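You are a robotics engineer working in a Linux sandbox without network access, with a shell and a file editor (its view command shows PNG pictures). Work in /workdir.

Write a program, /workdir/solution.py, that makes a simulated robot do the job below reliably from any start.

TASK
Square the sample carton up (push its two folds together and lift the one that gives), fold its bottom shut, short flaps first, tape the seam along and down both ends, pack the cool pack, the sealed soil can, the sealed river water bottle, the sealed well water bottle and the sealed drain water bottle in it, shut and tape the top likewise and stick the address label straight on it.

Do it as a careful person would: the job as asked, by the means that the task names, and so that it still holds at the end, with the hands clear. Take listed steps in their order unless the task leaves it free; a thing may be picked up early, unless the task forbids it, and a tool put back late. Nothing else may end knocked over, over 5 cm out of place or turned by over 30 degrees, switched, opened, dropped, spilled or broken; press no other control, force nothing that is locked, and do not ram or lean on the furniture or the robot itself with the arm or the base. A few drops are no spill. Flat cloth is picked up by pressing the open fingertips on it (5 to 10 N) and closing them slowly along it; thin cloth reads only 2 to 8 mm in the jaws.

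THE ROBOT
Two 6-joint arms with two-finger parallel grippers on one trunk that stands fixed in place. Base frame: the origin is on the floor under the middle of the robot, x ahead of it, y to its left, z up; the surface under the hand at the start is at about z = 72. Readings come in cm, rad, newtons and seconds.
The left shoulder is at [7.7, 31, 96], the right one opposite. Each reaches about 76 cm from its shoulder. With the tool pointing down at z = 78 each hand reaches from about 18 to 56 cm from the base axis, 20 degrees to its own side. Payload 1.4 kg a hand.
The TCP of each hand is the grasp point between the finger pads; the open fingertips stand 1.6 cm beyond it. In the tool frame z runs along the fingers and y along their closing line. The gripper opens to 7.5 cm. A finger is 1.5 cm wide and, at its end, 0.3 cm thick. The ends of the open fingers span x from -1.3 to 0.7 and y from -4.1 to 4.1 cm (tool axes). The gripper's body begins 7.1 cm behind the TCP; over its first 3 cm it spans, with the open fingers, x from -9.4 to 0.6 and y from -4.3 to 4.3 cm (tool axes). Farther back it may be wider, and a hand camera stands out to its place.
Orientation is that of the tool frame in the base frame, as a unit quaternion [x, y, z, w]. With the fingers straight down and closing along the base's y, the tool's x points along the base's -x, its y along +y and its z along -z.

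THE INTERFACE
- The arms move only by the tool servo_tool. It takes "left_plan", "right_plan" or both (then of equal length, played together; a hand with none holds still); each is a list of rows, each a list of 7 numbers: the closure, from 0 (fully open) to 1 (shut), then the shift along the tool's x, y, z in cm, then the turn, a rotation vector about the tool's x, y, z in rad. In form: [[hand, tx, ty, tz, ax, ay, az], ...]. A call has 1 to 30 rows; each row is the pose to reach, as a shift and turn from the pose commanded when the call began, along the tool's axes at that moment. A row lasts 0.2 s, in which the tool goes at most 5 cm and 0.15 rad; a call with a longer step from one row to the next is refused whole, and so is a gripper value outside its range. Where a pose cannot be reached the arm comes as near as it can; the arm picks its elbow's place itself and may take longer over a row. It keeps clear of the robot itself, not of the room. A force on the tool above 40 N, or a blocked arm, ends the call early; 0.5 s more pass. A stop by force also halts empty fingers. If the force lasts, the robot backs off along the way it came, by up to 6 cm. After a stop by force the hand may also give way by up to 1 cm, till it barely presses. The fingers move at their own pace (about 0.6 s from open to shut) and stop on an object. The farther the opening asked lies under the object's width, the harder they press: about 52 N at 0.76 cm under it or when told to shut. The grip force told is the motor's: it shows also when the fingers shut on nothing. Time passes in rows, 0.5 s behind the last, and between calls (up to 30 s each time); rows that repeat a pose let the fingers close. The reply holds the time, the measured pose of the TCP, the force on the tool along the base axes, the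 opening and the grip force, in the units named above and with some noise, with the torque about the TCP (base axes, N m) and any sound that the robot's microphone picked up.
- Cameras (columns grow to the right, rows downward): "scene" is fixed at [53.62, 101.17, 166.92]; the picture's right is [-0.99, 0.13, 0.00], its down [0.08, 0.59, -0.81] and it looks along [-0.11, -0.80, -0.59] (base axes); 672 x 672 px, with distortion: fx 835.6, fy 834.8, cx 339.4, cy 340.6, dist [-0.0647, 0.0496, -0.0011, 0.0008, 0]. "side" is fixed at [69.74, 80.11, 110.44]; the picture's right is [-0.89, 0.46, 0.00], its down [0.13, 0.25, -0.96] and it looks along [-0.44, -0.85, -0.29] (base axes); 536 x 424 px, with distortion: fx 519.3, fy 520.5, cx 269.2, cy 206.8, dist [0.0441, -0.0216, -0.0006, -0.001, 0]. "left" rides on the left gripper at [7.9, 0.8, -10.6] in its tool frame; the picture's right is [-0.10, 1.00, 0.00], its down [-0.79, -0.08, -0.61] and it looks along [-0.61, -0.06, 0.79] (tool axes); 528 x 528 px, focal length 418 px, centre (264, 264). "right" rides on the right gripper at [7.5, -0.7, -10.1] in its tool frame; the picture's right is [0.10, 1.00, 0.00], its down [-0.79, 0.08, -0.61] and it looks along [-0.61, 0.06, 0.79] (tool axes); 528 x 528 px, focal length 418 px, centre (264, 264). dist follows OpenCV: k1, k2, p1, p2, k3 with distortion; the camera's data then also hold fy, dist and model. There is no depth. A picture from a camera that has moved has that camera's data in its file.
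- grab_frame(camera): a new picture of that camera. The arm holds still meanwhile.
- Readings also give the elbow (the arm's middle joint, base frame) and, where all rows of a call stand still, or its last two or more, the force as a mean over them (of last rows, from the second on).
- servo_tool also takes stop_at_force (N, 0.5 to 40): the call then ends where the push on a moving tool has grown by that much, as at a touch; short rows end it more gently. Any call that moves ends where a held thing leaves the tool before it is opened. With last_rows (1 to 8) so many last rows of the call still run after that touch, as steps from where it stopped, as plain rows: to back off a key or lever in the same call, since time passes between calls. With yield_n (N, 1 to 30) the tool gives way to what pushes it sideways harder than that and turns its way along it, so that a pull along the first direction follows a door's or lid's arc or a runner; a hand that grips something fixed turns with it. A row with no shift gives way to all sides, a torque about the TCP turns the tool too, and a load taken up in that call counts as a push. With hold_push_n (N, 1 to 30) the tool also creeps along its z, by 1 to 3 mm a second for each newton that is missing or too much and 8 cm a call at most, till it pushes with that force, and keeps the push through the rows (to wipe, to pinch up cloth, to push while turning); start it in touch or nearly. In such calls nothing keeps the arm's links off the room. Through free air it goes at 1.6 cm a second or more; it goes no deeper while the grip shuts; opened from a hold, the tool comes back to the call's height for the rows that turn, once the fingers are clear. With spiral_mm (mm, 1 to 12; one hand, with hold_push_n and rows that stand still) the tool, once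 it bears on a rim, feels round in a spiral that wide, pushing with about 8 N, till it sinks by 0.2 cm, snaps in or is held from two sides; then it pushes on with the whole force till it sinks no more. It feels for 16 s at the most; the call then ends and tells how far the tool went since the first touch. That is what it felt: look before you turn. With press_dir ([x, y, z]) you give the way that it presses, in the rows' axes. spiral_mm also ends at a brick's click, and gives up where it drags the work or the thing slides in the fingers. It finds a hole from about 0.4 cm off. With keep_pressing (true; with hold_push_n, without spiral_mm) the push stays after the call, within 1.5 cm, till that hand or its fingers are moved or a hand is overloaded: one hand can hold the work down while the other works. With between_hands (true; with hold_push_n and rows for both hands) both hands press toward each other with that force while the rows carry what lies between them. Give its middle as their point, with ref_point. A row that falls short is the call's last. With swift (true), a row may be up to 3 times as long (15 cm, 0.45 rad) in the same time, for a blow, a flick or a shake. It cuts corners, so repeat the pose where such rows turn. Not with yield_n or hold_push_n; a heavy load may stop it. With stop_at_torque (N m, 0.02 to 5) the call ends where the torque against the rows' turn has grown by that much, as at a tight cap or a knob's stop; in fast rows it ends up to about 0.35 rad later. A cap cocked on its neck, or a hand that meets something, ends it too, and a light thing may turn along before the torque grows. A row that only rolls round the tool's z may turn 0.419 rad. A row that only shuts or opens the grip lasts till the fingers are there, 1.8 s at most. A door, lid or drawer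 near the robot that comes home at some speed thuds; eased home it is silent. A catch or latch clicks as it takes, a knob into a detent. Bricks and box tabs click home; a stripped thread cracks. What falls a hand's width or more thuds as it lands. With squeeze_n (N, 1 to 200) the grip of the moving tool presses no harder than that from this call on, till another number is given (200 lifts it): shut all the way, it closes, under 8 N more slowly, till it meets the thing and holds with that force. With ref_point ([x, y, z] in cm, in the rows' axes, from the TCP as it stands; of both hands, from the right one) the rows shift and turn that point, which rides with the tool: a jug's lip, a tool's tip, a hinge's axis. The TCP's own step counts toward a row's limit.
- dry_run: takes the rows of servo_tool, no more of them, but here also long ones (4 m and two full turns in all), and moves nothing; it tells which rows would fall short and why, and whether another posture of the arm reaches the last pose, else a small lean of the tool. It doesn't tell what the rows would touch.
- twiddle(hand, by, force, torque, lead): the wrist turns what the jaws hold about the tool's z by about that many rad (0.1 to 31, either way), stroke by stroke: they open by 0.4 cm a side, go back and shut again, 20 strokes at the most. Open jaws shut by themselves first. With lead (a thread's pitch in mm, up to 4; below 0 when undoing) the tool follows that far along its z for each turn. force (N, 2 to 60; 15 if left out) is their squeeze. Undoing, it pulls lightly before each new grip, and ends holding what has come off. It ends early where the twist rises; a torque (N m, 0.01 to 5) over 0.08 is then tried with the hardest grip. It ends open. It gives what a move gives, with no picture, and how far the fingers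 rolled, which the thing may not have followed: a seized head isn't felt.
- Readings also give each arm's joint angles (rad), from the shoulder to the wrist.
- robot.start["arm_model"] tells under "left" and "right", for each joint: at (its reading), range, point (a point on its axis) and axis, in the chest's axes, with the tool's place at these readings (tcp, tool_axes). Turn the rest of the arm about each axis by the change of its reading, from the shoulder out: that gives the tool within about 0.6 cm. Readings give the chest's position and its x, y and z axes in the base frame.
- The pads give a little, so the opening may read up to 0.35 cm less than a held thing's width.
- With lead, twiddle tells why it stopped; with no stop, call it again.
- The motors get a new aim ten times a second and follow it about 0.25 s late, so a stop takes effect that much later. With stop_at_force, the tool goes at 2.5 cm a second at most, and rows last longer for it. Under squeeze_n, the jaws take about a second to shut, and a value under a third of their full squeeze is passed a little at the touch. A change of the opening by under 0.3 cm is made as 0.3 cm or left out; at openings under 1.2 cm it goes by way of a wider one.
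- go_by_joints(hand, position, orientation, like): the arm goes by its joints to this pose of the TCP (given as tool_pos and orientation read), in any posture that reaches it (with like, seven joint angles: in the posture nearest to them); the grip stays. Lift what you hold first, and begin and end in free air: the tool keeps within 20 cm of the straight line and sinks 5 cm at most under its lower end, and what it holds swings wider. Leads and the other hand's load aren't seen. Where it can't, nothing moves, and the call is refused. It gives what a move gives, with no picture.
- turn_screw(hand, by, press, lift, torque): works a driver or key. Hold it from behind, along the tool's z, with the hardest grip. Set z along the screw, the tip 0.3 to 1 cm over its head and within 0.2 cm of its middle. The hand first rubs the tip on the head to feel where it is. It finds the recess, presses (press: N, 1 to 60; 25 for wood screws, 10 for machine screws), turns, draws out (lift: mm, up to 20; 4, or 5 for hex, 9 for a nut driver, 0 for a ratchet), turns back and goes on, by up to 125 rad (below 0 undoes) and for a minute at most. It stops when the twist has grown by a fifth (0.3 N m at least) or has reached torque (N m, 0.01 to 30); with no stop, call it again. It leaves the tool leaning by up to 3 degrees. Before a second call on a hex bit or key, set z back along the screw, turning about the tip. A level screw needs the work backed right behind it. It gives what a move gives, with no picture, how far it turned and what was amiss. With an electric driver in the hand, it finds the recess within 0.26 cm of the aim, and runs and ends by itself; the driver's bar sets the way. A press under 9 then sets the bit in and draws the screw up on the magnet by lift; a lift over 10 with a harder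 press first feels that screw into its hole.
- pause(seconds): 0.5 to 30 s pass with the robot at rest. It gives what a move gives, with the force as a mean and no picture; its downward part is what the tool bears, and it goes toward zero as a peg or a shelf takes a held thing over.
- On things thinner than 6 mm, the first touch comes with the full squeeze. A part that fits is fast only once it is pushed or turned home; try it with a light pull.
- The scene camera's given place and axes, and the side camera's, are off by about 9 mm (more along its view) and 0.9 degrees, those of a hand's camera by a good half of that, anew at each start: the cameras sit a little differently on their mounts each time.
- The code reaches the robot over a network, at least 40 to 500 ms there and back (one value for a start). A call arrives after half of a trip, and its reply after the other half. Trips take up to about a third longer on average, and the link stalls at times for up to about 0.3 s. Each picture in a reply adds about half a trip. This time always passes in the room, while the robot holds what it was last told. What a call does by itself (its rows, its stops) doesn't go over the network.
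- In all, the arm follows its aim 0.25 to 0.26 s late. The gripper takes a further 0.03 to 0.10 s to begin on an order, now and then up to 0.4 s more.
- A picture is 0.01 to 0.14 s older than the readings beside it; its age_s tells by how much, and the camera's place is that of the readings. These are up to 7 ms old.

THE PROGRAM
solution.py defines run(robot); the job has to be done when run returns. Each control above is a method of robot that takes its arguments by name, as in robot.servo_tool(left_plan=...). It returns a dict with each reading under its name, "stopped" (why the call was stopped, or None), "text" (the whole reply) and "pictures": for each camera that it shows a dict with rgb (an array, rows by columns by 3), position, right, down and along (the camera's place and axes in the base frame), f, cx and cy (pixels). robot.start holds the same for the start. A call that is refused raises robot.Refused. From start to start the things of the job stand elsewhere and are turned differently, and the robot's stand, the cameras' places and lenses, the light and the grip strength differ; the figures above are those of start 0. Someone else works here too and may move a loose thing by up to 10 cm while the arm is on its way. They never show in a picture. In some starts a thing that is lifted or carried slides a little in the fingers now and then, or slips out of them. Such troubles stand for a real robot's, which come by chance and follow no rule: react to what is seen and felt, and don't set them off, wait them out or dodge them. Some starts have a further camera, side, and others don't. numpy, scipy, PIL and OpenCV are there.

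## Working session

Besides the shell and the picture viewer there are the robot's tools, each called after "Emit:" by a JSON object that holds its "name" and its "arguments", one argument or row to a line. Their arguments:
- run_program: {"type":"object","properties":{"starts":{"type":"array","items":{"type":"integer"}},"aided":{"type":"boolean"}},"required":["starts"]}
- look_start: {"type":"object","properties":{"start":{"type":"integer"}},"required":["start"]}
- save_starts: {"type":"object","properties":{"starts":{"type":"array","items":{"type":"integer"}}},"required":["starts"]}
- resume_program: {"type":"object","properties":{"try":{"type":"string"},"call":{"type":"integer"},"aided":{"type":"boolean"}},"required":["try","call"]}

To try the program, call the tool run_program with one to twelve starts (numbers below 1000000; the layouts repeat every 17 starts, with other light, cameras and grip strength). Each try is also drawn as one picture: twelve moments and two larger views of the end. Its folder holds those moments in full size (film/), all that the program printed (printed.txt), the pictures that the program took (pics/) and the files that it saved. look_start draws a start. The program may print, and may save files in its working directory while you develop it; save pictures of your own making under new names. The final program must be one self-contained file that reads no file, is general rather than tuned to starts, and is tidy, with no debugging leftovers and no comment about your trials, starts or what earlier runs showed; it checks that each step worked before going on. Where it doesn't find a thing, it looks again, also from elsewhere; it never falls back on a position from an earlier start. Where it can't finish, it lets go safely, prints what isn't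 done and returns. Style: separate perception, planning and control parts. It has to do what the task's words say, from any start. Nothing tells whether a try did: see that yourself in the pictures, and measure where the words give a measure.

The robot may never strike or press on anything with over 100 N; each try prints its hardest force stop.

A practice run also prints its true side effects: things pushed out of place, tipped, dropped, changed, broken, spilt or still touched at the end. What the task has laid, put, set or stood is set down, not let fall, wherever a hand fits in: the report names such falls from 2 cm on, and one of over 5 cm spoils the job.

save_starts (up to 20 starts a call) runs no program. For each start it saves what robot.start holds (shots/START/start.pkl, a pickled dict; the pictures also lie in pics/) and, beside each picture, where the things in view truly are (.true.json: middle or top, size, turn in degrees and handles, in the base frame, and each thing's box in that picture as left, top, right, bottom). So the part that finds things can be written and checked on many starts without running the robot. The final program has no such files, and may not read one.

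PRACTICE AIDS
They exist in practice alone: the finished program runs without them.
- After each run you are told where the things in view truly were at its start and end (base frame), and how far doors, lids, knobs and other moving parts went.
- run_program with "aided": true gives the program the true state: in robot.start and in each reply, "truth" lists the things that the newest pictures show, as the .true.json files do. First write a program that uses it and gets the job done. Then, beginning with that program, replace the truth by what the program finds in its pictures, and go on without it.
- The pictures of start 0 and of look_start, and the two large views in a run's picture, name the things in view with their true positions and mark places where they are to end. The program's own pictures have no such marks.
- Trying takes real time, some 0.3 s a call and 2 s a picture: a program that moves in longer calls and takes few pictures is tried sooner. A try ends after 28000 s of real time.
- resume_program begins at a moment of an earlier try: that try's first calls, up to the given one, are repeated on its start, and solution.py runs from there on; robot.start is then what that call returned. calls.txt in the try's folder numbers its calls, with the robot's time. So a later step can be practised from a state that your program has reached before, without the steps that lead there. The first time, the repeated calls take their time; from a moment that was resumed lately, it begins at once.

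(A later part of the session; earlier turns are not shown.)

```bash
cd /workdir; cat dev/devrun.py; cat dev/summ; cat dev/lq; cat src/z_job.py
```

```text
"""dev harness: logging, checkpoints, truth. dev/todo.py: RESUME=(try,call) or None; main(job)"""
import sys,os,glob,pickle,shutil,traceback,time
import sol
from sol import *
np.set_printoptions(precision=1,suppress=True,linewidth=200)
class Done(BaseException): pass
class S: n=0; truth={}; last={}; job=None; free=[]; pics=False; watch=False; shown={}; at=np.zeros(5)
short=lambda n:n.replace('sample ','').replace('sealed ','').replace('red ','').replace('carton leaflet','leaflet')
def note(r):
    if 'truth' in r: S.last={short(x['name']):x for x in r['truth']}; S.truth.update(S.last)
f=lambda v,n=1:','.join(f'{x:.{n}f}' for x in v)
def where():
    fr=[x for x in traceback.extract_stack() if x.filename.endswith(('sol.py','todo.py')) and x.name not in ('call','send','play','move','follow','grip','take','relax','settle','travel','main','<lambda>')]
    return f'{fr[-1].name}:{fr[-1].lineno}' if fr else 'todo'
_call,_send=Hands.call,Hands.send
def call(s,name,**k):
    S.n+=1; r=_call(s,name,**k); note(r); S.reply=r
    if name=='grab_frame' and S.pics: print(f'#{S.n} pic',k['camera'],where())
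    return r
def send(s,rows,opt):
    err=''
    try: _send(s,rows,opt)
    except Stopped as e: err='STOP '+str(e)[:90]; raise
    finally:
        out=[]
        for h,(_,_,g) in rows[-1].items():
            p=s.pose(h); out.append(f"{h[0].upper()} {f(g.point(),0)} e{f(p.point()-g.point())} a{np.degrees(norm(to_rotvec(p.rot@g.rot.T))):.0f} g{s.gap(h):.1f}"+(f' F{f(g.wrench[:3],0)}' if g.wrench.any() else ''))
            if not g.wrench.any() and not s.loads[h].weight and not err: S.free.append((h,s.arms[h].solve(*s.command[h])[0],s.read_joints(h),s.drag[h].copy(),where()))
            if h==RIGHT and s.loads[h].weight>3 and isinstance(S.job.world.carton,Box): b=S.job.world.carton; out.append('roller '+f(b.place.local(p.point(HELD_ROLLER))-b.top*Z)+roller_truth(b))
        x=[l[:110] for l in S.reply['text'].split('\n') if not l.startswith(('t:','stops so far','stopped in','left_','right_','chest','left joints allow','right joints allow','head pan'))]
        print(f'#{S.n}',where(),' | '.join(out),err,*x)
        if S.watch and 'carton' in S.last: flaps(True)
Hands.call,Hands.send=call,send
_take=Packer.take_item
def take_item(s,c): print('carry',c.item.name,c.hand,c.dip,c.shift,round(c.pick_head),c.foot,c.set_head,round(c.merit,1),c.final); return _take(s,c)
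Packer.take_item=take_item
mark=lambda r:[r['t']/20,*r['left_tool_pos'],*r['right_tool_pos'],*r['left_orientation'],*r['right_orientation']]
def lookup(r):
    best=(9e9,)
    for p in sorted(glob.glob('/workdir/runs/*/state/index.txt')):
        for l in open(p):
            n,*m=map(float,l.split()); d=norm(np.array(m)-mark(r))
            if d<best[0]+.002: best=d,p.replace('index.txt',f'{int(n)}.pkl'),int(n)
    print('resume',best); assert best[0]<6,best; return best[1:]
def checkpoint(tag=''):
    os.makedirs('state',exist_ok=True); h=S.job.hands; r,h.robot=h.robot,None; h.reading={k:v for k,v in h.reading.items() if k!='pictures'}
    pickle.dump((S.job.__dict__,S.truth,S.last),open(f'state/{S.n}.pkl','wb')); h.robot=r
    open('state/index.txt','a').write(' '.join(map(str,[S.n,*mark(h.reading)]))+'\n'); print(f'== checkpoint {S.n} {tag} t={h.reading["t"]:.0f}')
def snap(cam='scene'): S.job.hands.call('grab_frame',camera=cam)
def say(*a): print(*a); print(*a,file=S.out)
def off(thing):
    x=S.truth.get(thing.name)
    if x is None or thing.place is None: return np.full(3,np.nan)
    d=thing.place.numbers-[*x['centre'][:2],x['yaw']]; return np.r_[d[:2],wrap(d[2],thing.period) if thing.period else 0]
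def flaps(news=False):
    c=S.truth['carton']; s=f"   T {c['centre']} yaw {c['yaw']:.0f} tilt {c['tilt']}{'' if 'carton' in S.last else ' (old)'} |"
    for k,x in sorted(S.last.items()):
        if 'now' in x and k.startswith('carton'):
            w=k.split()[1:]; key=w[0][0].upper()+w[1][0]
            if not news or abs(S.shown.get(key,0)-x['now'])>1.5: s+=' '+key+f"={x['now']:.0f}"; S.shown[key]=x['now']
    now=np.r_[c['centre'],c['yaw']/4,c['tilt']/4]
    if not news or not s.endswith('|') or norm(now-S.at)>.35: print(s); S.at=now
def run(robot):
    for n in ('todo','sol'): shutil.copy(f'/workdir/dev/{n}.py',f'{n}_copy.py')
    S.out=sys.stdout; sys.stdout=open('log.txt','w',buffering=1)
    import todo
    try:
        cls=getattr(sol,'Job',Worker)
        if robot.start.get('t',1)>0.01:
            p,n=lookup(robot.start); d,S.truth,S.last=pickle.load(open(p,'rb'))
            S.job=cls.__new__(cls); S.job.__dict__.update(d); S.job.hands.robot=robot; S.n=n; c=S.job.world.carton; S.job.__dict__.setdefault('last_seen',c if c is S.job.world.flat else c.at())
        else: S.job=cls(robot); note(robot.start)
        todo.main(S.job)
    except Done: pass
    except Exception:
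        say('ABORT',''.join(traceback.format_exception(*sys.exc_info())[-3:])[-600:])
        try: snap()
        except Exception: pass
    finally:
        checkpoint('end'); pickle.dump(S.free,open('free.pkl','wb')); sys.stdout=S.out
def true_box(box):
    T=S.truth; c={k:np.array(T['carton'+k]['centre']) if 'carton'+k in S.last else None for k in ('',' back wall',' left wall',' right wall')}
    f,b,l,r=c.values(); yaw=T['carton']['yaw']
    if box.lying:
        sh=[x['now'] for k,x in S.last.items() if k in('carton left wall','carton right wall')]
        return np.array([*T['carton']['centre'][:2],yaw,sh[0] if sh else np.nan,0,0,0,0])
    mid=(f+b)/2 if f is not None and b is not None else (l+r)/2 if l is not None and r is not None else np.full(3,np.nan)
    yaw=box.place.yaw+wrap(yaw-box.place.yaw,180); sh=[x['now'] for k,x in S.last.items() if k in('carton left wall','carton right wall')]
    s=(bearing(b-f)-yaw)%180 if f is not None and b is not None else np.nan
    end='bottom' if box.on_flaps else 'top'; names=('right','back','left','front') if box.on_flaps else ('right','front','left','back')
    return np.array([*mid[:2],yaw,s]+[S.last.get(f'carton {n} {end} flap',{}).get('now',np.nan) for n in names])
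def boxerr(tag=''):
    b=S.job.world.carton; t=true_box(b); print('   box',tag,b.numbers,'err',b.numbers-t,S.job.scores.get('box'))

def roller_truth(b): return ''
#!/bin/bash
# summary of runs: checkpoints, setbacks, aborts
for d in /workdir/runs/$1*; do echo "--- $(basename $d): $(grep '^== ' $d/log.txt | awk '{printf "%s@%s ", $4, $3}')"; grep -h "Setback\|Trying\|ABORT\|Error\|MOVED\|Not done\|labelled\|thud\|FAILED" $d/log.txt | cut -c1-${2:-150}; done
#!/bin/bash
# quiet log: hide uneventful single-hand moves
grep -v "^#[^|]*e-\?0\.[0-9],-\?0\.[0-9],-\?0\.[0-9] a[0-3] g[0-9.]* $" /workdir/runs/$1/log.txt | cut -c1-${3:-190} | tail -${2:-100}


class Job(Labeller):
    """The whole job. Each step goes by what was last seen, so that it can be begun again after a setback."""

    TRIES = 4

    def __init__(self, robot):
        super().__init__(robot)
        self.flat_place, self.steps_done = None, 0

    def steps(self):
        return [('find everything on the table', self.survey),
                ('make room', self.make_room),
                ('square the carton up', self.open_carton),
                ('stand it up', self.stand_up),
                ('fold the short bottom flaps', self.fold_shorts),
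                ('fold the long bottom flaps', self.fold_longs),
                ('tape the bottom', self.seal),
                ('turn the box over', self.turn_over),
                ('pack the samples', self.fill_box),
                ('fold the short top flaps', self.fold_shorts),
                ('fold the long top flaps', self.fold_longs),
                ('tape the top', self.seal),
                ('take the label', self.take_label),
                ('stick the label on', self.stick_label),
                ('put the tape gun back', self.return_gun)]

    def make_room(self):
        """Lay the gun ready, choose where to work and clear that space."""
        self.stage_gun()
        self.flat_place, self.work, self.zone = plan_layout(self.world, self.arms)
        self.clear(self.zone)
        self.park(*HANDS)

    def fill_box(self):
        self.zone = NO_SPHERES
        self.pack()

    def let_go(self):
        """Come out of whatever the hands were doing, put down what they hold, and park."""
        hands, world, carton = self.hands, self.world, self.world.carton
        with suppress(Setback):
            hands.relax(*HANDS)
        if self.holds_gun() and hands.gap(RIGHT) < 1:
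            self.lose_gun()
        if carton is not world.flat:
            world.carton = carton.at(angles=[0] * 4)                # flaps may spring up
        try:
            for hand in (RIGHT, LEFT):
                self.withdraw(hand)
            if self.holds_gun():
                self.park(LEFT)
                self.lay_gun()
            elif any(load.weight for load in hands.loads.values()):
                self.regain(self.carry)
            self.park(*HANDS)
        finally:
            world.carton = carton

    def take_step(self, name, step):
        """Returns whether the step has worked, at once or after setbacks."""
        for attempt in range(self.TRIES):
            try:
                if attempt:
                    self.let_go()
                if attempt and self.steps_done:
                    self.find_carton()
                if self.steps_done > 1:
                    self.check_things()
                    self.clear(self.zone)
                if self.steps_done > 7 and self.world.label_waiting and attempt < 2:
                    self.centre_box()
                step()
                return True
            except Setback as setback:
                print(f'Setback while trying to {name}: {setback}')
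        return False

    def run(self):
        for name, step in self.steps()[self.steps_done:]:
            if not self.take_step(name, step):
                break
            self.steps_done += 1
        with suppress(Setback):
            self.let_go()
            if self.world.gun_home and misplacement(self.world.gun.place, self.world.gun_home) > 0.9:
                self.return_gun()
                self.park(RIGHT)
        left = [name for name, _ in self.steps()[self.steps_done:]]
        print('Not done: ' + '; '.join(left) if left else 'The carton is packed, taped and labelled.')


def run(robot):
    Job(robot).run()
```

```bash
cd /workdir; cat src/c_control.py src/e_planning.py
```

```text
# =====================================================================================================
# Control
# =====================================================================================================

CREEP = 0.25                             # cm in a row: slow enough to touch hard things gently


class Stopped(Setback):
    """The robot ended a move early."""


class Load:
    """What a hand holds: its weight, its centre and covering spheres, in the tool frame."""

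    def __init__(self, weight=0.0, centre=ZERO, spheres=np.zeros((0, 4))):
        self.weight, self.centre, self.spheres = weight, centre, spheres

    def wrench(self, rot):
        force = self.weight * Z + 0 * rot[..., 0]
        return np.concatenate([force, np.cross(rot @ self.centre / 100, force)], -1)


class Hands:
    """Moves both hands to true poses, allowing for the arms' offsets, softness and friction."""

    ROW_SHIFT, ROW_TURN, CALL_ROWS = 4.5, 0.14, 30

    def __init__(self, robot):
        self.robot, self.reading = robot, robot.start
        self.arms = {hand: Arm(hand) for hand in HANDS}
        self.loads = {hand: Load() for hand in HANDS}
        self.drag = {hand: np.zeros(6) for hand in HANDS}       # -1..1: which way each joint last moved
        self.droop = {hand: np.zeros(6) for hand in HANDS}      # how far the joints rest off their command
        self.command = {hand: self.read_pose(hand) for hand in HANDS}
        self.targets = {hand: Target(*self.command[hand], FULL_GAP) for hand in HANDS}
        self.sounds = ''

    def call(self, name, **arguments):
        try:
            reply = getattr(self.robot, name)(**arguments)
        except self.robot.Refused as refusal:
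            raise Setback(f'{name} was refused: {refusal}') from None
        if 'left_tool_pos' in reply:
            self.reading = reply
        self.sounds += reply['text']
        return reply

    # ---- readings

    def read_pose(self, hand):
        rot = Rotation.from_quat(self.reading[hand + '_orientation']).as_matrix()
        return np.array(self.reading[hand + '_tool_pos'], float), rot

    def read_joints(self, hand):
        return self.arms[hand].solve(*self.read_pose(hand))[0]

    def wrench(self, hand):
        target = self.targets[hand]
        return target.wrench + self.loads[hand].wrench(target.rot)

    def joints(self, hand):
        q = self.read_joints(hand)
        return q + self.arms[hand].bending(q, self.wrench(hand), self.drag[hand])

    def pose(self, hand):
        """Where the hand truly is."""
        return Target(*self.arms[hand].pose(self.joints(hand)), self.gap(hand))

    def gap(self, hand):
        return float(self.reading[hand + '_finger_gap'])

    def lag(self, hand, offset=TIP):
        """How far a point of the tool has stayed off its target."""
        return self.pose(hand).point(offset) - self.targets[hand].point(offset)

    def spheres(self, hand):
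        """Centres and radii that cover an arm and its load."""
        pose, held = self.pose(hand), self.loads[hand].spheres
        centres = self.arms[hand].spheres(self.joints(hand), self.gap(hand))
        return np.vstack([centres, pose.pos + held[:, :3] @ pose.rot.T]), np.r_[WIDE_RADII, held[:, 3]]

    def heard(self, word):
        return word in self.sounds

    # ---- moves

    def adopt(self, hand):
        """Take the present pose as the hand's target."""
        pose = self.pose(hand)
        self.targets[hand] = Target(pose.pos, pose.rot, self.targets[hand].gap)

    def move(self, speed=2.0, turn_rate=7.0, ramp=1.0, rest=1, options=None, **ways):
        """Go straight through each hand's way points, the hands in step.

        speed, turn_rate and ramp bound the cm, degrees and newtons of change in one row.
        """
        ways = {hand: way if isinstance(way, list) else [way] for hand, way in ways.items()}
        now = {hand: self.targets[hand] for hand in ways}
        paths = {hand: [] for hand in ways}
        for index in range(max(map(len, ways.values()))):
            ahead, rows = {}, 1
            for hand, way in ways.items():
                a, b = now[hand], way[min(index, len(way) - 1)]
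                ahead[hand] = b if b.gap is not None else b.opened(a.gap)
                rows = max(rows, norm(b.pos - a.pos) / speed, norm(b.wrench[:3] - a.wrench[:3]) / ramp,
                           math.degrees(norm(to_rotvec(a.rot.T @ b.rot))) / turn_rate)
            rows = math.ceil(rows - 1e-6)
            for hand in ways:
                paths[hand] += [now[hand].toward(ahead[hand], (row + 1) / rows) for row in range(rows)]
            now = ahead
        self.play({hand: path + path[-1:] * rest for hand, path in paths.items()}, options)

    def follow(self, hand, postures, gap, pace=1.0):
        """Go through postures, straight in joint space."""
        arm, path, self.droop[hand] = self.arms[hand], [], np.zeros(6)
        for a, b in zip(postures, postures[1:]):
            line = arm.pose(np.linspace(a, b, 8))[0]
            rows = math.ceil(max(np.abs(b - a).max() / 0.11, norm(np.diff(line, axis=0)).sum() / 3.5, 1) / pace)
            path += [Target(*arm.pose(a + (b - a) * min(1, row / rows)), gap) for row in range(1, rows + 2)]
        self.play({hand: path + path[-1:]})

    def grip(self, hand, gap, rest=2, **options):
        self.play({hand: [self.targets[hand].opened(gap)] * (1 + rest)}, options)

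    def bear_down(self, hand, force):
        """Press down where the hand is, but not so hard that the robot takes the arm's giving for a jam."""
        arm, target = self.arms[hand], self.targets[hand].slack()
        q = arm.solve(target.pos, target.rot)[0]
        give = norm(arm.pose(q + arm.torques(q, target.pushing(-Z).wrench) / STIFFNESS)[0] - target.pos)
        for share in (1, 0.85, 0.7):
            with suppress(Stopped):
                return self.move(**{hand: target.pushing(-share * min(force, 2.4 / max(0.01, give - 0.55)) * Z)})
        raise Setback('the hand cannot bear down')

    def relax(self, *hands):
        """Let the hands' push fade."""
        self.move(**{hand: self.targets[hand].slack() for hand in hands})

    def settle(self, *hands, within=0.5):
        """In free air: learn how far the joints rest off their targets and make up for it."""
        off = [hand for hand in hands if norm(self.lag(hand)) > within]
        for hand in off:
            target = self.targets[hand]
            error = self.arms[hand].solve(target.pos, target.rot)[0] - self.joints(hand)
            error[np.abs(error) < 0.004] = 0
            self.droop[hand] = np.clip(self.droop[hand] + 0.85 * error, -0.035, 0.035)
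            self.drag[hand] = np.where(error, np.sign(error), self.drag[hand])
        if off:
            self.move(**{hand: self.targets[hand] for hand in off})

    def descend(self, hand, *way):
        """Come down to a target that lies close over something hard."""
        self.move(1.2, **{hand: [*way[:-1], way[-1].raised(1.4)]})
        self.settle(hand, within=0.4)
        self.move(CREEP, **{hand: way[-1]})

    def skim(self, hand, start, way):
        """Go a level way in short steps, keeping the height closely, till something holds the hand back."""
        trim = 0.0
        for distance in np.arange(0, norm(way), 0.6):
            self.move(CREEP, **{hand: start.shifted(distance * unit(way) + trim * Z)})
            if self.lag(hand) @ unit(way) < -0.7:
                return
            trim -= 0.7 * (self.lag(hand)[2] + trim)
        raise Setback('nothing was felt')

    def commands(self, hand, path):
        """The poses to ask for so that the soft arm comes to the path's targets."""
        arm, path = self.arms[hand], [self.targets[hand]] + path
        rots = np.array([target.rot for target in path])
        q, leeway = arm.solve(np.array([target.pos for target in path]), rots)
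        if leeway.min() < min(leeway[0], 0) - 0.15:
            raise Setback('a way is out of reach')
        wrench = np.array([target.wrench for target in path]) + self.loads[hand].wrench(rots)
        drags = [self.drag[hand]]
        for step in np.diff(q, axis=0):
            drags.append(np.clip(drags[-1] + step / math.radians(0.4), -1, 1))
        self.drag[hand], drags = drags[-1], np.array(drags)
        q += arm.torques(q, wrench) / STIFFNESS + STICTION * drags + self.droop[hand] - arm.bending(q, wrench, drags)
        return list(zip(*arm.pose(np.clip(q[1:], JOINT_LOW + 0.01, JOINT_HIGH - 0.01))))

    def play(self, paths, options=None):
        """Send each hand's targets as rows; a row is split where its command would step too far."""
        wanted = {hand: self.commands(hand, path) for hand, path in paths.items()}
        now, rows = {hand: self.command[hand] for hand in paths}, []
        for index in range(len(next(iter(paths.values())))):
            steps = {hand: (wanted[hand][index][0] - pos, to_rotvec(rot.T @ wanted[hand][index][1]))
                     for hand, (pos, rot) in now.items()}
            parts = math.ceil(max(1, *(max(norm(shift) / self.ROW_SHIFT, norm(twist) / self.ROW_TURN)
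                                       for shift, twist in steps.values())))
            for share in np.arange(1, parts + 1) / parts:
                rows.append({hand: (pos + share * steps[hand][0], rot @ from_rotvec(share * steps[hand][1]),
                                    paths[hand][index]) for hand, (pos, rot) in now.items()})
            now = {hand: wanted[hand][index] for hand in paths}
        for first in range(0, len(rows), self.CALL_ROWS):
            self.send(rows[first:first + self.CALL_ROWS], options or {})

    def send(self, rows, options):
        plans = {}
        for hand in rows[0]:
            origin, axes = self.command[hand]
            plans[hand + '_plan'] = [
                [float(np.clip(1 - target.gap / FULL_GAP, 0, 1)), *((pos - origin) @ axes).tolist(),
                 *to_rotvec(axes.T @ rot).tolist()] for pos, rot, target in (row[hand] for row in rows)]
        reply = self.call('servo_tool', **plans, **options)
        for hand, (pos, rot, target) in rows[-1].items():
            self.command[hand], self.targets[hand] = (pos, rot), target
        trouble = reply['stopped'] or next((key for key in reply if 'out of reach' in key), None)
        if trouble:
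            for hand in HANDS if reply['stopped'] else rows[-1]:
                self.command[hand] = self.read_pose(hand)
                self.adopt(hand)
            raise Stopped(trouble)


# =====================================================================================================
# Planning
# =====================================================================================================

PARKED = np.array([-0.6, 0.0, 1.35, 1.1, 1.57, 0.0])
RANDOM = np.random.default_rng(1)
PAST_TIP = np.flatnonzero(FROM_TIP > 2.4)                           # spheres that must never touch the work
TAPER = np.clip(FROM_TIP / 10, 0.3, 1)[PAST_TIP]                    # near the tips less room will do
JOINT_SWEEP = np.array([45, 45, 38, 24, 18, 10.0])                  # cm that the hand goes for one rad


class World:
    """Everything on the table, as last seen."""

    def __init__(self):
        self.table = self.gun_home = None
        self.label_waiting = True
        self.leaflet, self.feeder, self.gun, self.flat = Leaflet(), make_feeder(), make_gun(), make_flat_carton()
        self.carton = self.flat                 # a Box, once it is open
        self.bottles = [make_bottle(f'{water} water bottle', colour)
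                        for water, colour in (('river', BLUE), ('well', GREEN), ('drain', RED))]
        self.items, self.packed = [make_cool_pack(), make_can()] + self.bottles, []

    def things(self):
        return [self.leaflet, self.feeder, self.gun, self.carton] + self.items

    def loose(self):
        """The things that somebody might move, and that are still needed."""
        return [self.gun] + [self.feeder] * self.label_waiting + self.items

    def fixtures(self):
        """The obstacles that have to stay where they are."""
        return self.solids(self.carton, *self.items)

    def solids(self, *without):
        """All obstacles but these things. Until the leaflet is found, all space at its height is one."""
        if self.leaflet.place is None:
            return [Solid([60, 0, TABLE_Z], [200, 200, Leaflet.HEIGHT + 1])]
        return self.table.surroundings() + [solid for thing in self.things() if thing.place is not None
                                            and thing not in without for solid in thing.solids()]


def room_left(arm, q, gap, solids, other=None, held=(), work=()):
    """How much room (cm) an arm has in these postures; only the fingertips may touch the table.

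    `other` holds the other arm's spheres, `held` those of a load in the tool frame; `work` is a bar to the arm alone.
    """
    spheres = arm.spheres(q, gap)
    room = [trunk_clearance(spheres) - 1.5, clearance(spheres, RADII, solids),
            clearance(spheres[..., len(HAND):, :], RADII[len(HAND):], work) + 2,
            ((spheres[..., PAST_TIP, 2] - RADII[PAST_TIP] - TABLE_Z) / TAPER).min(-1)]
    if other is not None:
        room.append(separation(spheres, WIDE_RADII, *other))
    if len(held):
        pos, rot = arm.pose(q)
        load = pos[..., None, :] + held[:, :3] @ np.swapaxes(rot, -1, -2)
        links = slice(len(HAND) + 4, None)
        room += [clearance(load, held[:, 3], [*solids, *TRUNK, *SHOULDERS]),
                 (load[..., 2] - held[:, 3] - TABLE_Z).min(-1),
                 separation(load, held[:, 3], spheres[..., links, :], RADII[links])]
        if other is not None:
            room.append(separation(load, held[:, 3], *other))
    return np.min(room, 0)


def room_at_work(pos, rot, gap, work):
    """How much room a hand has at solids that only its fingertips may touch."""
    own = PAST_TIP < len(HAND)
    spheres, radii = hand_spheres(pos, rot, gap)[..., PAST_TIP[own], :], RADII[PAST_TIP[own]]
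    return np.min([((solid.distance(spheres) - radii) / TAPER[own]).min(-1) for solid in work], 0)


def ease(arm, pos, rot, gap, solids, **conditions):
    """Like room_left, for poses of the tool; nearness to the joints' limits counts as lack of room."""
    q, leeway = arm.solve(pos, rot)
    room, gap = np.array(20 * leeway), np.broadcast_to(gap, leeway.shape).ravel()
    able = np.flatnonzero(leeway > 0)
    for batch in np.array_split(able, 1 + len(able) // 800) if len(able) else ():
        room.flat[batch] = np.minimum(room.flat[batch],
                                      room_left(arm, q.reshape(-1, 6)[batch], gap[batch], solids, **conditions))
    return room


def plan_route(arm, start, goal, room, wanted=3.0):
    """Postures from start to goal between which `room` (a function of postures) stays ample."""
    ends = np.array([start, goal])
    end_room = np.minimum(room(ends), wanted) - 0.4

    def slack(q):
        away = (np.abs(q[..., None, :] - ends) * JOINT_SWEEP).max(-1)
        outward = arm.chain(q)[0][..., 4, :] - arm.base
        radial = (outward * heading(np.degrees(arm.sign * q[..., 0]))).sum(-1)
        return np.minimum(room(q) - np.minimum(wanted, (end_room + 0.1 * away).min(-1)), radial - 5)

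    def free(a, b):
        line = np.linspace(a, b, 3 + int(norm((b - a) * JOINT_SWEEP) / 1.5))
        return slack(line[::6]).min() > 0 and slack(line).min() > 0

    if free(start, goal):
        return [start, goal]
    nodes = [ends]
    for pos, rot in zip(*arm.pose(ends)):
        shifts = grid((0, 4, 9, 16), (0, 4, 9, 16))[1:] @ [Z, -rot[:, 2]]
        q, leeway = arm.solve(pos + shifts, rot)
        nodes.append(q[leeway > 0.02])
    for spread in (0.15, 0.3, 0.6):
        nodes.append(start + RANDOM.uniform(-0.2, 1.2, (90, 1)) * (goal - start) + RANDOM.normal(0, spread, (90, 6))
                     - spread * np.array([0, 0.8, 0.3, 0, 0, 0]))
    nodes = np.vstack(nodes)
    nodes = nodes[((slack(nodes) > 0) & (arm.leeway(nodes) > 0.05)) | (np.arange(len(nodes)) < 2)]
    cost, checked = norm((nodes[:, None] - nodes) * JOINT_SWEEP) + 6, set()
    cost[0, 1] = cost[1, 0] = np.inf
    for _ in range(700):
        before = dijkstra(cost, indices=1, return_predecessors=True)[1]
        if before[0] < 0:
            break
        route = [0]
        while route[-1] != 1:
            route.append(before[route[-1]])
        for a, b in zip(route, route[1:]):
            if (a, b) not in checked and not free(nodes[a], nodes[b]):
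                cost[a, b] = cost[b, a] = np.inf
                break
            checked.add((a, b))
        else:
            return list(nodes[route])
    if wanted > 1.6:
        return plan_route(arm, start, goal, room, wanted / 2)
    raise Setback('no free way for the arm')


# ---- views

def in_sight(eyes, points, solids):
    """Whether no solid stands between each eye (n, 3) and each point (m, 3)."""
    shares = np.linspace(0.05, 0.9, 18)[:, None]
    lines = eyes[:, None, None] + shares * (points[:, None] - eyes[:, None, None])
    return clearance(lines, 0.0, [*solids, *TRUNK, *SHOULDERS]) > 0.6


def image_points(arm, mount, q, points):
    """Where points (m, 3) fall in a hand's camera: x / z, y / z and z, for each posture."""
    pos, rot = arm.pose(q)
    seen = (points - (pos + rot @ mount[0])[:, None]) @ (rot @ mount[1])
    return np.concatenate([seen[..., :2] / np.maximum(seen[..., 2:], 1), seen[..., 2:]], -1)


def sample_views(arm, mount, points, distances, solids, other, count=3000, lowest=35):
    """Free postures whose camera looks at one of the points, and which of the points each one sees."""
    rise = np.degrees(np.arcsin(RANDOM.uniform(sin(lowest), 1, count)))
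    axes = aim(RANDOM.uniform(0, 360, count), rise, RANDOM.uniform(0, 360, count))
    eye = RANDOM.choice(points, count) - RANDOM.uniform(*distances, (count, 1)) * axes[..., 2]
    rot = axes @ spin(0, -0.22) @ mount[1].T
    pos = eye - rot @ mount[0]
    free = ease(arm, pos, rot, FULL_GAP, solids, other=other) > 3.5
    q = arm.solve(pos[free], rot[free])[0]
    x, y, depth = np.moveaxis(image_points(arm, mount, q, points), -1, 0)
    framed = (depth > 10) & (np.abs(x) < 0.54) & (y > -0.54) & (y < np.where(np.abs(x) < 0.17, 0.2, -0.15))
    return q, framed, eye[free]


def calibration_views(arm, mount, landmarks, solids, other, count):
    """Postures whose views of the landmarks tell the most about the joints' offsets."""
    q, seen, eyes = sample_views(arm, mount, landmarks, (22, 48), solids, other)
    seen &= in_sight(eyes, landmarks, solids)
    base = image_points(arm, mount, q, landmarks)
    changes = [image_points(arm, mount, q + step, landmarks) for step in np.diag(OFFSET_SPREAD)]
    changes += [image_points(arm, mount, q, landmarks + shift) for shift in (X, Y)]
    slopes = (np.stack(changes, -1) - base[..., None])[:, :, :2] * (300 * seen[..., None, None])
    news, known, chosen = np.einsum('nmia,nmib->nab', slopes, slopes), np.eye(8), []
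    for _ in range(min(count, len(q))):
        best = np.trace(np.linalg.inv(known + news)[:, :6, :6] * np.outer(*[OFFSET_SPREAD * JOINT_SWEEP] * 2),
                        axis1=1, axis2=2).argmin()
        chosen.append(q[best])
        known, news[best] = known + news[best], 0
    return sorted(chosen, key=lambda posture: posture[5])
```

```bash
cd /workdir; cat src/f_motions.py
```

```text
# ---- the hands' motions

HOME = Place()
PAD = np.array([0.0, 0.0, 0.8])          # between the pads, near the fingertips


class Motion:
    """A step of one hand. way(subject, *style) gives its targets; the styles come best first.

    An awkward style counts as having little room, so it is used only where no other will do.
    """

    def __init__(self, hand, way, *choices, awkward=lambda *style: False):
        self.hand, self.way, self.styles = hand, way, list(itertools.product(*choices))
        self.most_room = np.array([0.8 if awkward(*style) else 9.0 for style in self.styles])

    def rate(self, arm, subject, solids, frames=(HOME,), work=(), **conditions):
        """For each frame by which the subject may be moved: the best style and the room along its way."""
        ways = [self.way(subject, *style) for style in self.styles]
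        pos, rot, gap = (np.array([[getattr(target, part) for target in way] for way in ways])
                         for part in ('pos', 'rot', 'gap'))
        rooms = np.tile(1.5 + room_at_work(pos, rot, gap, work).min(-1) if work else self.most_room, (len(frames), 1))
        fit = rooms[0] > min(1.5, rooms.max() - 0.5) if work else rooms[0] > 0
        origins = np.array([frame.origin for frame in frames])[:, None, None]
        axes = np.array([frame.rot for frame in frames])[:, None, None]
        for batch in np.array_split(np.arange(len(frames)), min(len(frames), 1 + len(frames) * pos.size // 30000)):
            poses = origins[batch] + apply(axes[batch], pos[fit] - HOME.origin), axes[batch] @ rot[fit]
            cells = np.ix_(batch, fit)
            rooms[cells] = np.minimum(rooms[cells], ease(arm, *poses, gap[fit], solids, **conditions).min(-1))
        best = (np.minimum(rooms, 3) - 0.4 * np.linspace(0, 1, len(ways)) - 99 * ~fit).argmax(-1)
        return [self.styles[index] for index in best], rooms[np.arange(len(frames)), best]

    def sweep(self, subject, style):
        """The spheres of the hand along its way."""
        centres = np.vstack([hand_spheres(target.pos, target.rot, target.gap) for target in self.way(subject, *style)])
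        return np.c_[centres, np.resize(HAND[:, 3], len(centres))]


def finger(side, gap):
    """The end of one open finger, in the tool frame."""
    return TIP + side * gap / 2 * Y


# Squaring up. The subject is the flat carton's place.

def stop_fold(flat, dip, head):
    return [Target.tip(flat.at(FLAT_ENDS[0] + u, 0, height), flat.aim(head, dip, head / 2 - 90), 0)
            for u, height in ((-2.4, 4), (-1.6, 0))]


def fold_arc(flat, angle, radius):
    return flat.at(HALF_LENGTH + radius * cos(angle), 0, radius * sin(angle))


def prising(flat, angle, rot):
    """The fingertips on the lifted fold, pushing it toward the other fold as hard as the creases need."""
    point = fold_arc(flat, angle, 15.9) + 0.4 * Z
    force = np.interp(angle, (10, 22, 38, 60, 110), (16, 13, 10, 6.5, 4))
    return Target.tip(point, rot).pushing(force * unit(flat.at(FLAT_ENDS[0]) - point))


def lift_fold(flat, dip, head):
    points = [flat.at(FLAT_ENDS[1] + 2, 0, height) for height in (4, 0)]
    points += [fold_arc(flat, angle, 15.8) for angle in (0, 55, 110)] + [fold_arc(flat, 40, 21)]
    return [Target.tip(point, flat.aim(180 - head, dip, 90 - head / 2), 0) for point in points]


STOP_FOLD = Motion(LEFT, stop_fold, (46, 52, 60), (15, 0, 30, 42, -20, -35), awkward=lambda dip, head: dip > 55)
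LIFT_FOLD = Motion(RIGHT, lift_fold, (46, 52, 60), (15, 0, 30, 42, 55, 68), awkward=lambda dip, head: max(dip, head) > 54)

# Standing up. The fingers fork the upper wall's flap, the lower one lifts it, then both pinch it.

FORK_DEPTH = 3.8


def raised_flap(box, tilt, dip, skew, roll, slack=0.0):
    """The hand at the flap while the tube is tipped up about its far end; the flap's edge lies over the lower finger."""
    rise, reach, slant = 2 * HALF_WIDTH * sin(box.shear), box.middle + FLAT_SIDE, max(0, dip - tilt)
    edge = box.place.at(1.4 * HALF_WIDTH * cos(box.shear), box.middle - reach * cos(tilt) + rise * sin(tilt),
                        reach * sin(tilt) + rise * cos(tilt))
    depth, rot = FORK_DEPTH - slant / 60, turn(box.place.u, -dip) @ box.place.aim(90 + skew * np.sign(roll), 0, roll)
    gap = min(FULL_GAP, 0.9 + 1.25 * depth * sin(slant) / cos(slant) + 1.3 * slack)
    return Target.tip(edge + depth * rot[:, 2], rot, gap, finger(np.sign(roll), gap - 2 * slack - 0.4))


def hanging_tilt(box):
    """The tilt at which the box hangs in balance from its flap."""
    return 56 if box.on_flaps else 45


def fork_flap(box, dip, skew, roll):
    under = raised_flap(box, 0, dip, skew, roll, slack=1.3)
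    lifts = [raised_flap(box, tilt, max(dip, tilt), skew, roll) for tilt in np.linspace(0, hanging_tilt(box) - 8, 5)]
    return [under.backed(5.5).raised(4), under.backed(5.5), under] + lifts


def lying_like(box):
    """The lying tube that would become this standing one if it were tipped up on the spot."""
    foot = box.place.world(-HALF_WIDTH * heading(box.shear))
    return Box(Place(*foot[:2], box.place.yaw).moved(v=-box.middle), box.shear, True, box.on_flaps)


def carry_stages(lying, standing):
    """The tube's places, tilts and heights while it is carried to where it shall stand, and set down leaning."""
    goal, hanging = lying_like(standing).place, hanging_tilt(lying)
    stages = (0, 0, -8, 0), (0.1, 1.5, -4, 1.5), (0.55, 1.5, 4, 1.5), (1, 0, 13, 1.4), (1, 0, 16, 0), (1, 0, 79 - hanging, 0)
    return [(lying.at(lying.place.toward(goal, share).moved(v=-back)), hanging + tilt, height)
            for share, back, tilt, height in stages]


def carry_tube(lying, standing, skew, roll):
    """While the tube hangs, its flap bends a little."""
    return [raised_flap(box, tilt, tilt + 4 * height, skew, roll).opened(0).raised(height)
            for box, tilt, height in carry_stages(lying, standing)]


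def raise_box(boxes, dip, skew, roll):
    """From the first of the boxes, which lies, to the second, which stands."""
    return fork_flap(boxes[0], dip, skew, roll) + carry_tube(*boxes, skew, roll)


FORK_STYLES = (35, 42, 49), (0, 25, -25, 45), (90, -90)             # a steeper finger would push the flap away
FORK_FLAP = {hand: Motion(hand, fork_flap, *FORK_STYLES) for hand in HANDS}
RAISE_BOX = {hand: Motion(hand, raise_box, *FORK_STYLES) for hand in HANDS}

# Folding. The subject is the standing box.

END = {LEFT: LEFT_END, RIGHT: RIGHT_END}
OUTWARD = {LEFT: -1, RIGHT: 1}
TUBE_SHEAR = 52                          # about where the squared tube comes to rest when it is let go
PINCH_HOVER = 5.5


def pinch_end(box, hand):
    """A short flap between the fingers. The two hands stand askew, so that a push squares the tube."""
    place, sign = box.place, OUTWARD[hand]
    point = place.at(sign * HALF_LENGTH, 0, box.top + 5.4) + (2 * sign + 1.5) * heading(place.yaw + box.shear)
    return Target.tip(point, place.aim(box.shear, 54), 0)


def in_fork(box, angle):
    """The left hand's outer finger on its short flap, whose edge stays between the fingers, and the way to push."""
    point, push = box.on_flap(LEFT_END, angle, 6.1, 0.5, 0.2)
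    gap, tilt = np.interp(angle, (10, 22, 34, 46), (0, 2.5, 3.5, 3.8)), np.interp(angle, (22, 70), (0, 15))
    return Target.tip(point, turn(box.place.v, -tilt) @ box.place.aim(90, 55), gap, finger(1, gap)), push


def leave_fork(box):
    return [in_fork(box, angle)[0].opened(3.8).raised(up) for angle, up in ((45, 0.5), (30, 7))]


def hold_square(hand):
    def way(box):
        pinches = [pinch_end(box.at(shear=TUBE_SHEAR), hand), pinch_end(box, hand)]
        fork = [in_fork(box, angle)[0] for angle in (22, 70)] + leave_fork(box)
        return [pinches[0].opened(5).backed(PINCH_HOVER)] + pinches + (fork if hand == LEFT else [])
    return way


def on_short_flap(box, hand, angle, head, roll, radius=6.2):
    """The shut fingertips on a short flap, and the way to push."""
    point, push = box.on_flap(END[hand], angle, radius, proud=0.5)
    rot = box.place.aim(END[hand] + 180 - OUTWARD[hand] * head, np.interp(angle, (0, 90, 110), (48, 66, 72)), roll)
    return Target.tip(point, rot, 0), push


def fold_short(hand):
    return lambda box, head, roll: [on_short_flap(box, hand, angle, head, roll)[0] for angle in (-20, 45, 108)]


def back_wall(hand):
    def way(box, head, dip, roll):
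        sign = OUTWARD[hand]
        rot = box.place.aim(END[hand] + 180 - sign * head, dip, roll)
        return [Target.tip(box.place.at(sign * (HALF_LENGTH + off), 0, box.top - 2.2 + up), rot, 0)
                for off, up in ((4, 2), (0.5, 0))]
    return way


HOLD_SQUARE = {hand: Motion(hand, hold_square(hand)) for hand in HANDS}
FOLD_SHORT = {hand: Motion(hand, fold_short(hand), (0, 20, 40, 55, 70), (0, 30, -30, 60, -60)) for hand in HANDS}
BACK_WALL = {hand: Motion(hand, back_wall(hand), (0, 25, 50, 70), (28, 40, 55), (0, 60, -60)) for hand in HANDS}

SKI = np.array([-4.95, 0, -1.2])         # the middle of the fingers' slanted edge


def ski(box, head, lean):
    """The fingers' slanted edge comes down across both short flaps."""
    rot = turn(box.place.u, lean) @ box.place.aim(head, 90 + 31.6)
    return [Target.tip(box.place.at(0, -2.6, box.top + height), rot, 0, SKI) for height in (10, -0.7)]


def on_long_flap(box, side, angle, dip=10, inward=2.5):
    """The hand that pinches a long flap at its left end and turns with it."""
    sign = 1 if side == FAR_SIDE else -1
    point = box.on_flap(side, angle, 5.8, sign * (HALF_LENGTH - 0.35 - inward))[0]
    return Target.tip(point, turn(box.place.u, sign * angle) @ box.place.aim(0, dip), 0)


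def long_fold(box):
    """How far the long flaps are rolled; on the lower box the wrist comes to the robot's body sooner."""
    return 74 if box.on_flaps else 60


def roll_long(side):
    return lambda box, dip: [on_long_flap(box, side, 0, dip, -3).opened(4.5)] + [
        on_long_flap(box, side, angle, dip) for angle in (0, 40, long_fold(box))]


def over_long_flap(box, side, angle, head, dip):
    """A fingertip on a long flap, and the way to push. The hand grows steeper, and so stiffer, as the flap sinks.

    On the far flap the hand is open and rolled, so that its other finger comes down on the near flap last.
    """
    along, gap, roll = (6, 5.6, np.interp(angle, (50, 90), (-45, 0))) if side == FAR_SIDE else (3, 0, 0)
    point, push = box.on_flap(side, angle, 5.9, along, 0.4)
    rot = box.place.aim(head, np.interp(angle, (15, 90), (min(dip, 42), dip)), roll)
    return Target.tip(point, rot, gap, finger(1, gap)), push


def shut_long(side):
    return lambda box, *style: [over_long_flap(box, side, angle, *style)[0] for angle in (15, 90)]


SKI_ON = Motion(RIGHT, ski, (0, 180), (0, 8, 15))
ROLL_LONG = {side: Motion(LEFT, roll_long(side), (12, 20, 28, 38, 48)) for side in (FAR_SIDE, NEAR_SIDE)}
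SHUT_LONG = {LEFT: Motion(LEFT, shut_long(FAR_SIDE), (0,), (55, 48, 40)),
             RIGHT: Motion(RIGHT, shut_long(NEAR_SIDE), (145, 130, 110), (38, 46))}


def reach_in(box):
    """The farthest poses for packing."""
    return [Target.tip(box.place.at(u, 0, height + lift), box.place.aim(0, dip), 5)
            for u, height, dip in ((0, 1, 90), (-9.2, 6.8, 100)) for lift in (0, 19)]


REACH_IN = Motion(RIGHT, reach_in)

# Taping, from the right end to the left.

GUN_GRIP = Target([-5.2, -1.7, -0.6], aim(0, 75, 180), 4.4)         # in the gun's frame
HANDLE_WIDTH, BLADE_WAY = 2.2, 137


def handle_hold(rot):
    """A hold on the handle, as near to the roll as the fingers' heels allow; none if they don't."""
    holds = [Target(GUN_GRIP.pos - back * X, rot, GUN_GRIP.gap) for back in range(9)]
    roll = Solid.post(*ROLL[:2], 5.35, -GUN_MID, GUN_MID)
    return [hold for hold in holds if clearance(hand_spheres(hold.pos, rot, hold.gap), HAND[:, 3], [roll]) > 0.8][:1]


# Holds for sliding the gun on the table: by the handle, or by the roller with the blade between the fingers.
GUN_HOLDS = [hold for dip, rolls in ((90, (0,)), (75, (0, 180)), (60, (0,))) for head in (0, 180) for roll in rolls
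             for hold in handle_hold(aim(head, dip, roll))] + [
    Target.tip(ROLLER + 1.7 * heading(BLADE_WAY) - 0.2 * Z, aim(BLADE_WAY, dip, 180), 2 * ROLLER_RADIUS + 2.2)
    for dip in (110, 100, 90, 80, 70)]
TAPE_DOWN = 4.7
START_LEAN, EDGE_LEAN, END_LEAN, CUT_LEAN = 10, 78, 54, 34
END_U = HALF_LENGTH + BOARD / 2
ROLLER_U = END_U + ROLLER_RADIUS
HANDOVER_U = 3.5                         # from here on the tape holds the flaps


def in_hand(grip, points):
    return (points - grip.pos) @ grip.rot


HELD_ROLLER = in_hand(GUN_GRIP, ROLLER)
HELD_GUN = Load(4.0, in_hand(GUN_GRIP, 2.5 * X), np.c_[in_hand(GUN_GRIP, GUN_SPHERES[:, :3]), GUN_SPHERES[:, 3]])


def on_gun(place, hold):
    return Target(place.world(hold.pos + GUN_MID * Z), place.rot @ hold.rot, hold.gap)


def roller_at(box, u, height, force=ZERO, lean=None):
    """The hand when the roller's middle is here, over the seam; the handle leans the way it goes."""
    if lean is None:
        lean = np.interp(u, (-9, HANDOVER_U), (np.interp(height, (-TAPE_DOWN, -1), (END_LEAN, EDGE_LEAN)), START_LEAN))
    axes = box.place.rot @ np.array([sin(lean) * X - cos(lean) * Z, cos(lean) * X + sin(lean) * Z, -Y]).T
    target = Target.tip(box.place.at(u, 0, box.top + height), axes @ GUN_GRIP.rot, 0, HELD_ROLLER)
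    return target.pushing(box.place.rot @ force, at=HELD_ROLLER)


def tape_seam(box):
    return [roller_at(box, *stop) for stop in (
        (ROLLER_U + 3, -TAPE_DOWN), (ROLLER_U, 4), (HANDOVER_U, 1), (-2, 1), (-7, 1), (-ROLLER_U, 1),
        (-ROLLER_U, -2), (-ROLLER_U, -TAPE_DOWN), (-ROLLER_U - 1, -TAPE_DOWN, ZERO, CUT_LEAN))]


def taping_spheres(arm, box):
    """The right arm and the gun on their way beyond the handover."""
    way = tape_seam(box)[2:]
    pos, rot = np.array([target.pos for target in way]), np.array([target.rot for target in way])
    gun = pos[:, None] + HELD_GUN.spheres[:, :3] @ np.swapaxes(rot, -1, -2)
    centres = np.concatenate([arm.spheres(arm.solve(pos, rot)[0], HANDLE_WIDTH), gun], 1)
    return centres.reshape(-1, 3), np.tile(np.r_[WIDE_RADII, HELD_GUN.spheres[:, 3]], len(way))


def pin_down(box, u, head, dip, roll):
    return [Target.tip(box.place.at(u, 5.8, box.top + height), box.place.aim(head, dip, roll), 0) for height in (4, 0)]


TAPE_SEAM = Motion(RIGHT, tape_seam)
PIN_DOWN = Motion(LEFT, pin_down, (-4.5, -6, -7.5), (-50, -35, -20), (35, 26), (-40, 0, -80))

# Turning over. The box is taken between a fingertip on each end wall, beside its centre of mass, and swings onto
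# its far wall. From there it is raised by a flap.

SWING = (-4.0, 11.85), (0.0, 17.7), (1.2, 12.35)                    # the fingertips' way, as (v, height)


def after_swing(place):
    return Box(place.moved(v=SWING[-1][0] + 1.3), 90, lying=True, on_flaps=False)


def pivot(place, hand, v, height, head, dip, roll):
    sign = OUTWARD[hand]
    rot = place.aim(END[hand] + 180 - sign * head, dip, sign * roll)
    return Target.tip(place.at(sign * (END_U + 0.3), v, height), rot, 0)


def turn_over(hand):
    return lambda box, *style: [pivot(box.place, hand, *stop, *style).shifted(OUTWARD[hand] * off * box.place.u)
                                for stop, off in zip(SWING, (3, 0, 0))]


def swing_of(box):
    """The space that the box takes while it is turned over."""
    return [Solid.on(box.place, (-END_U, END_U), (-15, 14), (0, 30))]


TURN_OVER = {hand: Motion(hand, turn_over(hand), (0, 20, 35, 50, 65), (22, 30, 45, 55), (0, 30, 60, 90, -60))
             for hand in HANDS}

# Labelling. The left hand holds the label's free end between an upper and a lower finger.

LABEL_FREE = 9.8                         # how far the label reaches beyond the fingertips
LABEL_V = 3.5                            # its place beside the seam


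def on_label(along, point, dip, skew, roll):
    return Target.tip(point, turn(along.v, dip) @ along.aim(skew, 0, roll), 0)


def peel_label(feeder, dip, skew, roll):
    along = feeder.moved(yaw=90)
    grip = on_label(along, along.at(LABEL_LENGTH / 2 - LABEL_FREE, 0, LABEL_HEIGHT - 0.2), dip, skew, roll)
    return [grip.backed(4).opened(3), grip.opened(3)] + [grip.shifted(up * Z - back * along.u) for back, up in ((9, 7), (8, 14))]


def laying_label(box, angle, skew, roll):
    """The hand when the label slopes at this angle from where its far end belongs."""
    point = box.place.at(LABEL_LENGTH / 2 - LABEL_FREE * cos(angle), LABEL_V, box.top + LABEL_FREE * sin(angle))
    return on_label(box.place, point, 34, skew, roll)


def lay_label(box, skew, roll):
    high, low = laying_label(box, 45, skew, roll), laying_label(box, 7, skew, roll)
    return [high.raised(6), high, low, low.shifted(-5 * box.place.u)]


def label_load(skew, roll):
    hand = on_label(HOME, ZERO, 0, skew, roll)
    points = grid((3, 6, 8.5), (-2.3, 2.3), (0,)) @ spin(1, 0.15).T
    return Load(0.02, TIP, np.c_[in_hand(hand, points), np.full(len(points), 1.8)])


def dab_label(box, head, dip, roll):
    return [Target.tip(box.place.at(u, LABEL_V, box.top), box.place.aim(head, dip, roll), 0) for u in (4, 0.4, -4)]


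LABEL_HOLDS = list(itertools.product((0, 15, -15, 30, -30), (-90, 90)))
DAB_LABEL = Motion(RIGHT, dab_label, (135, 110, 160, 85), (62, 72, 50), (0, 45, -45))
```

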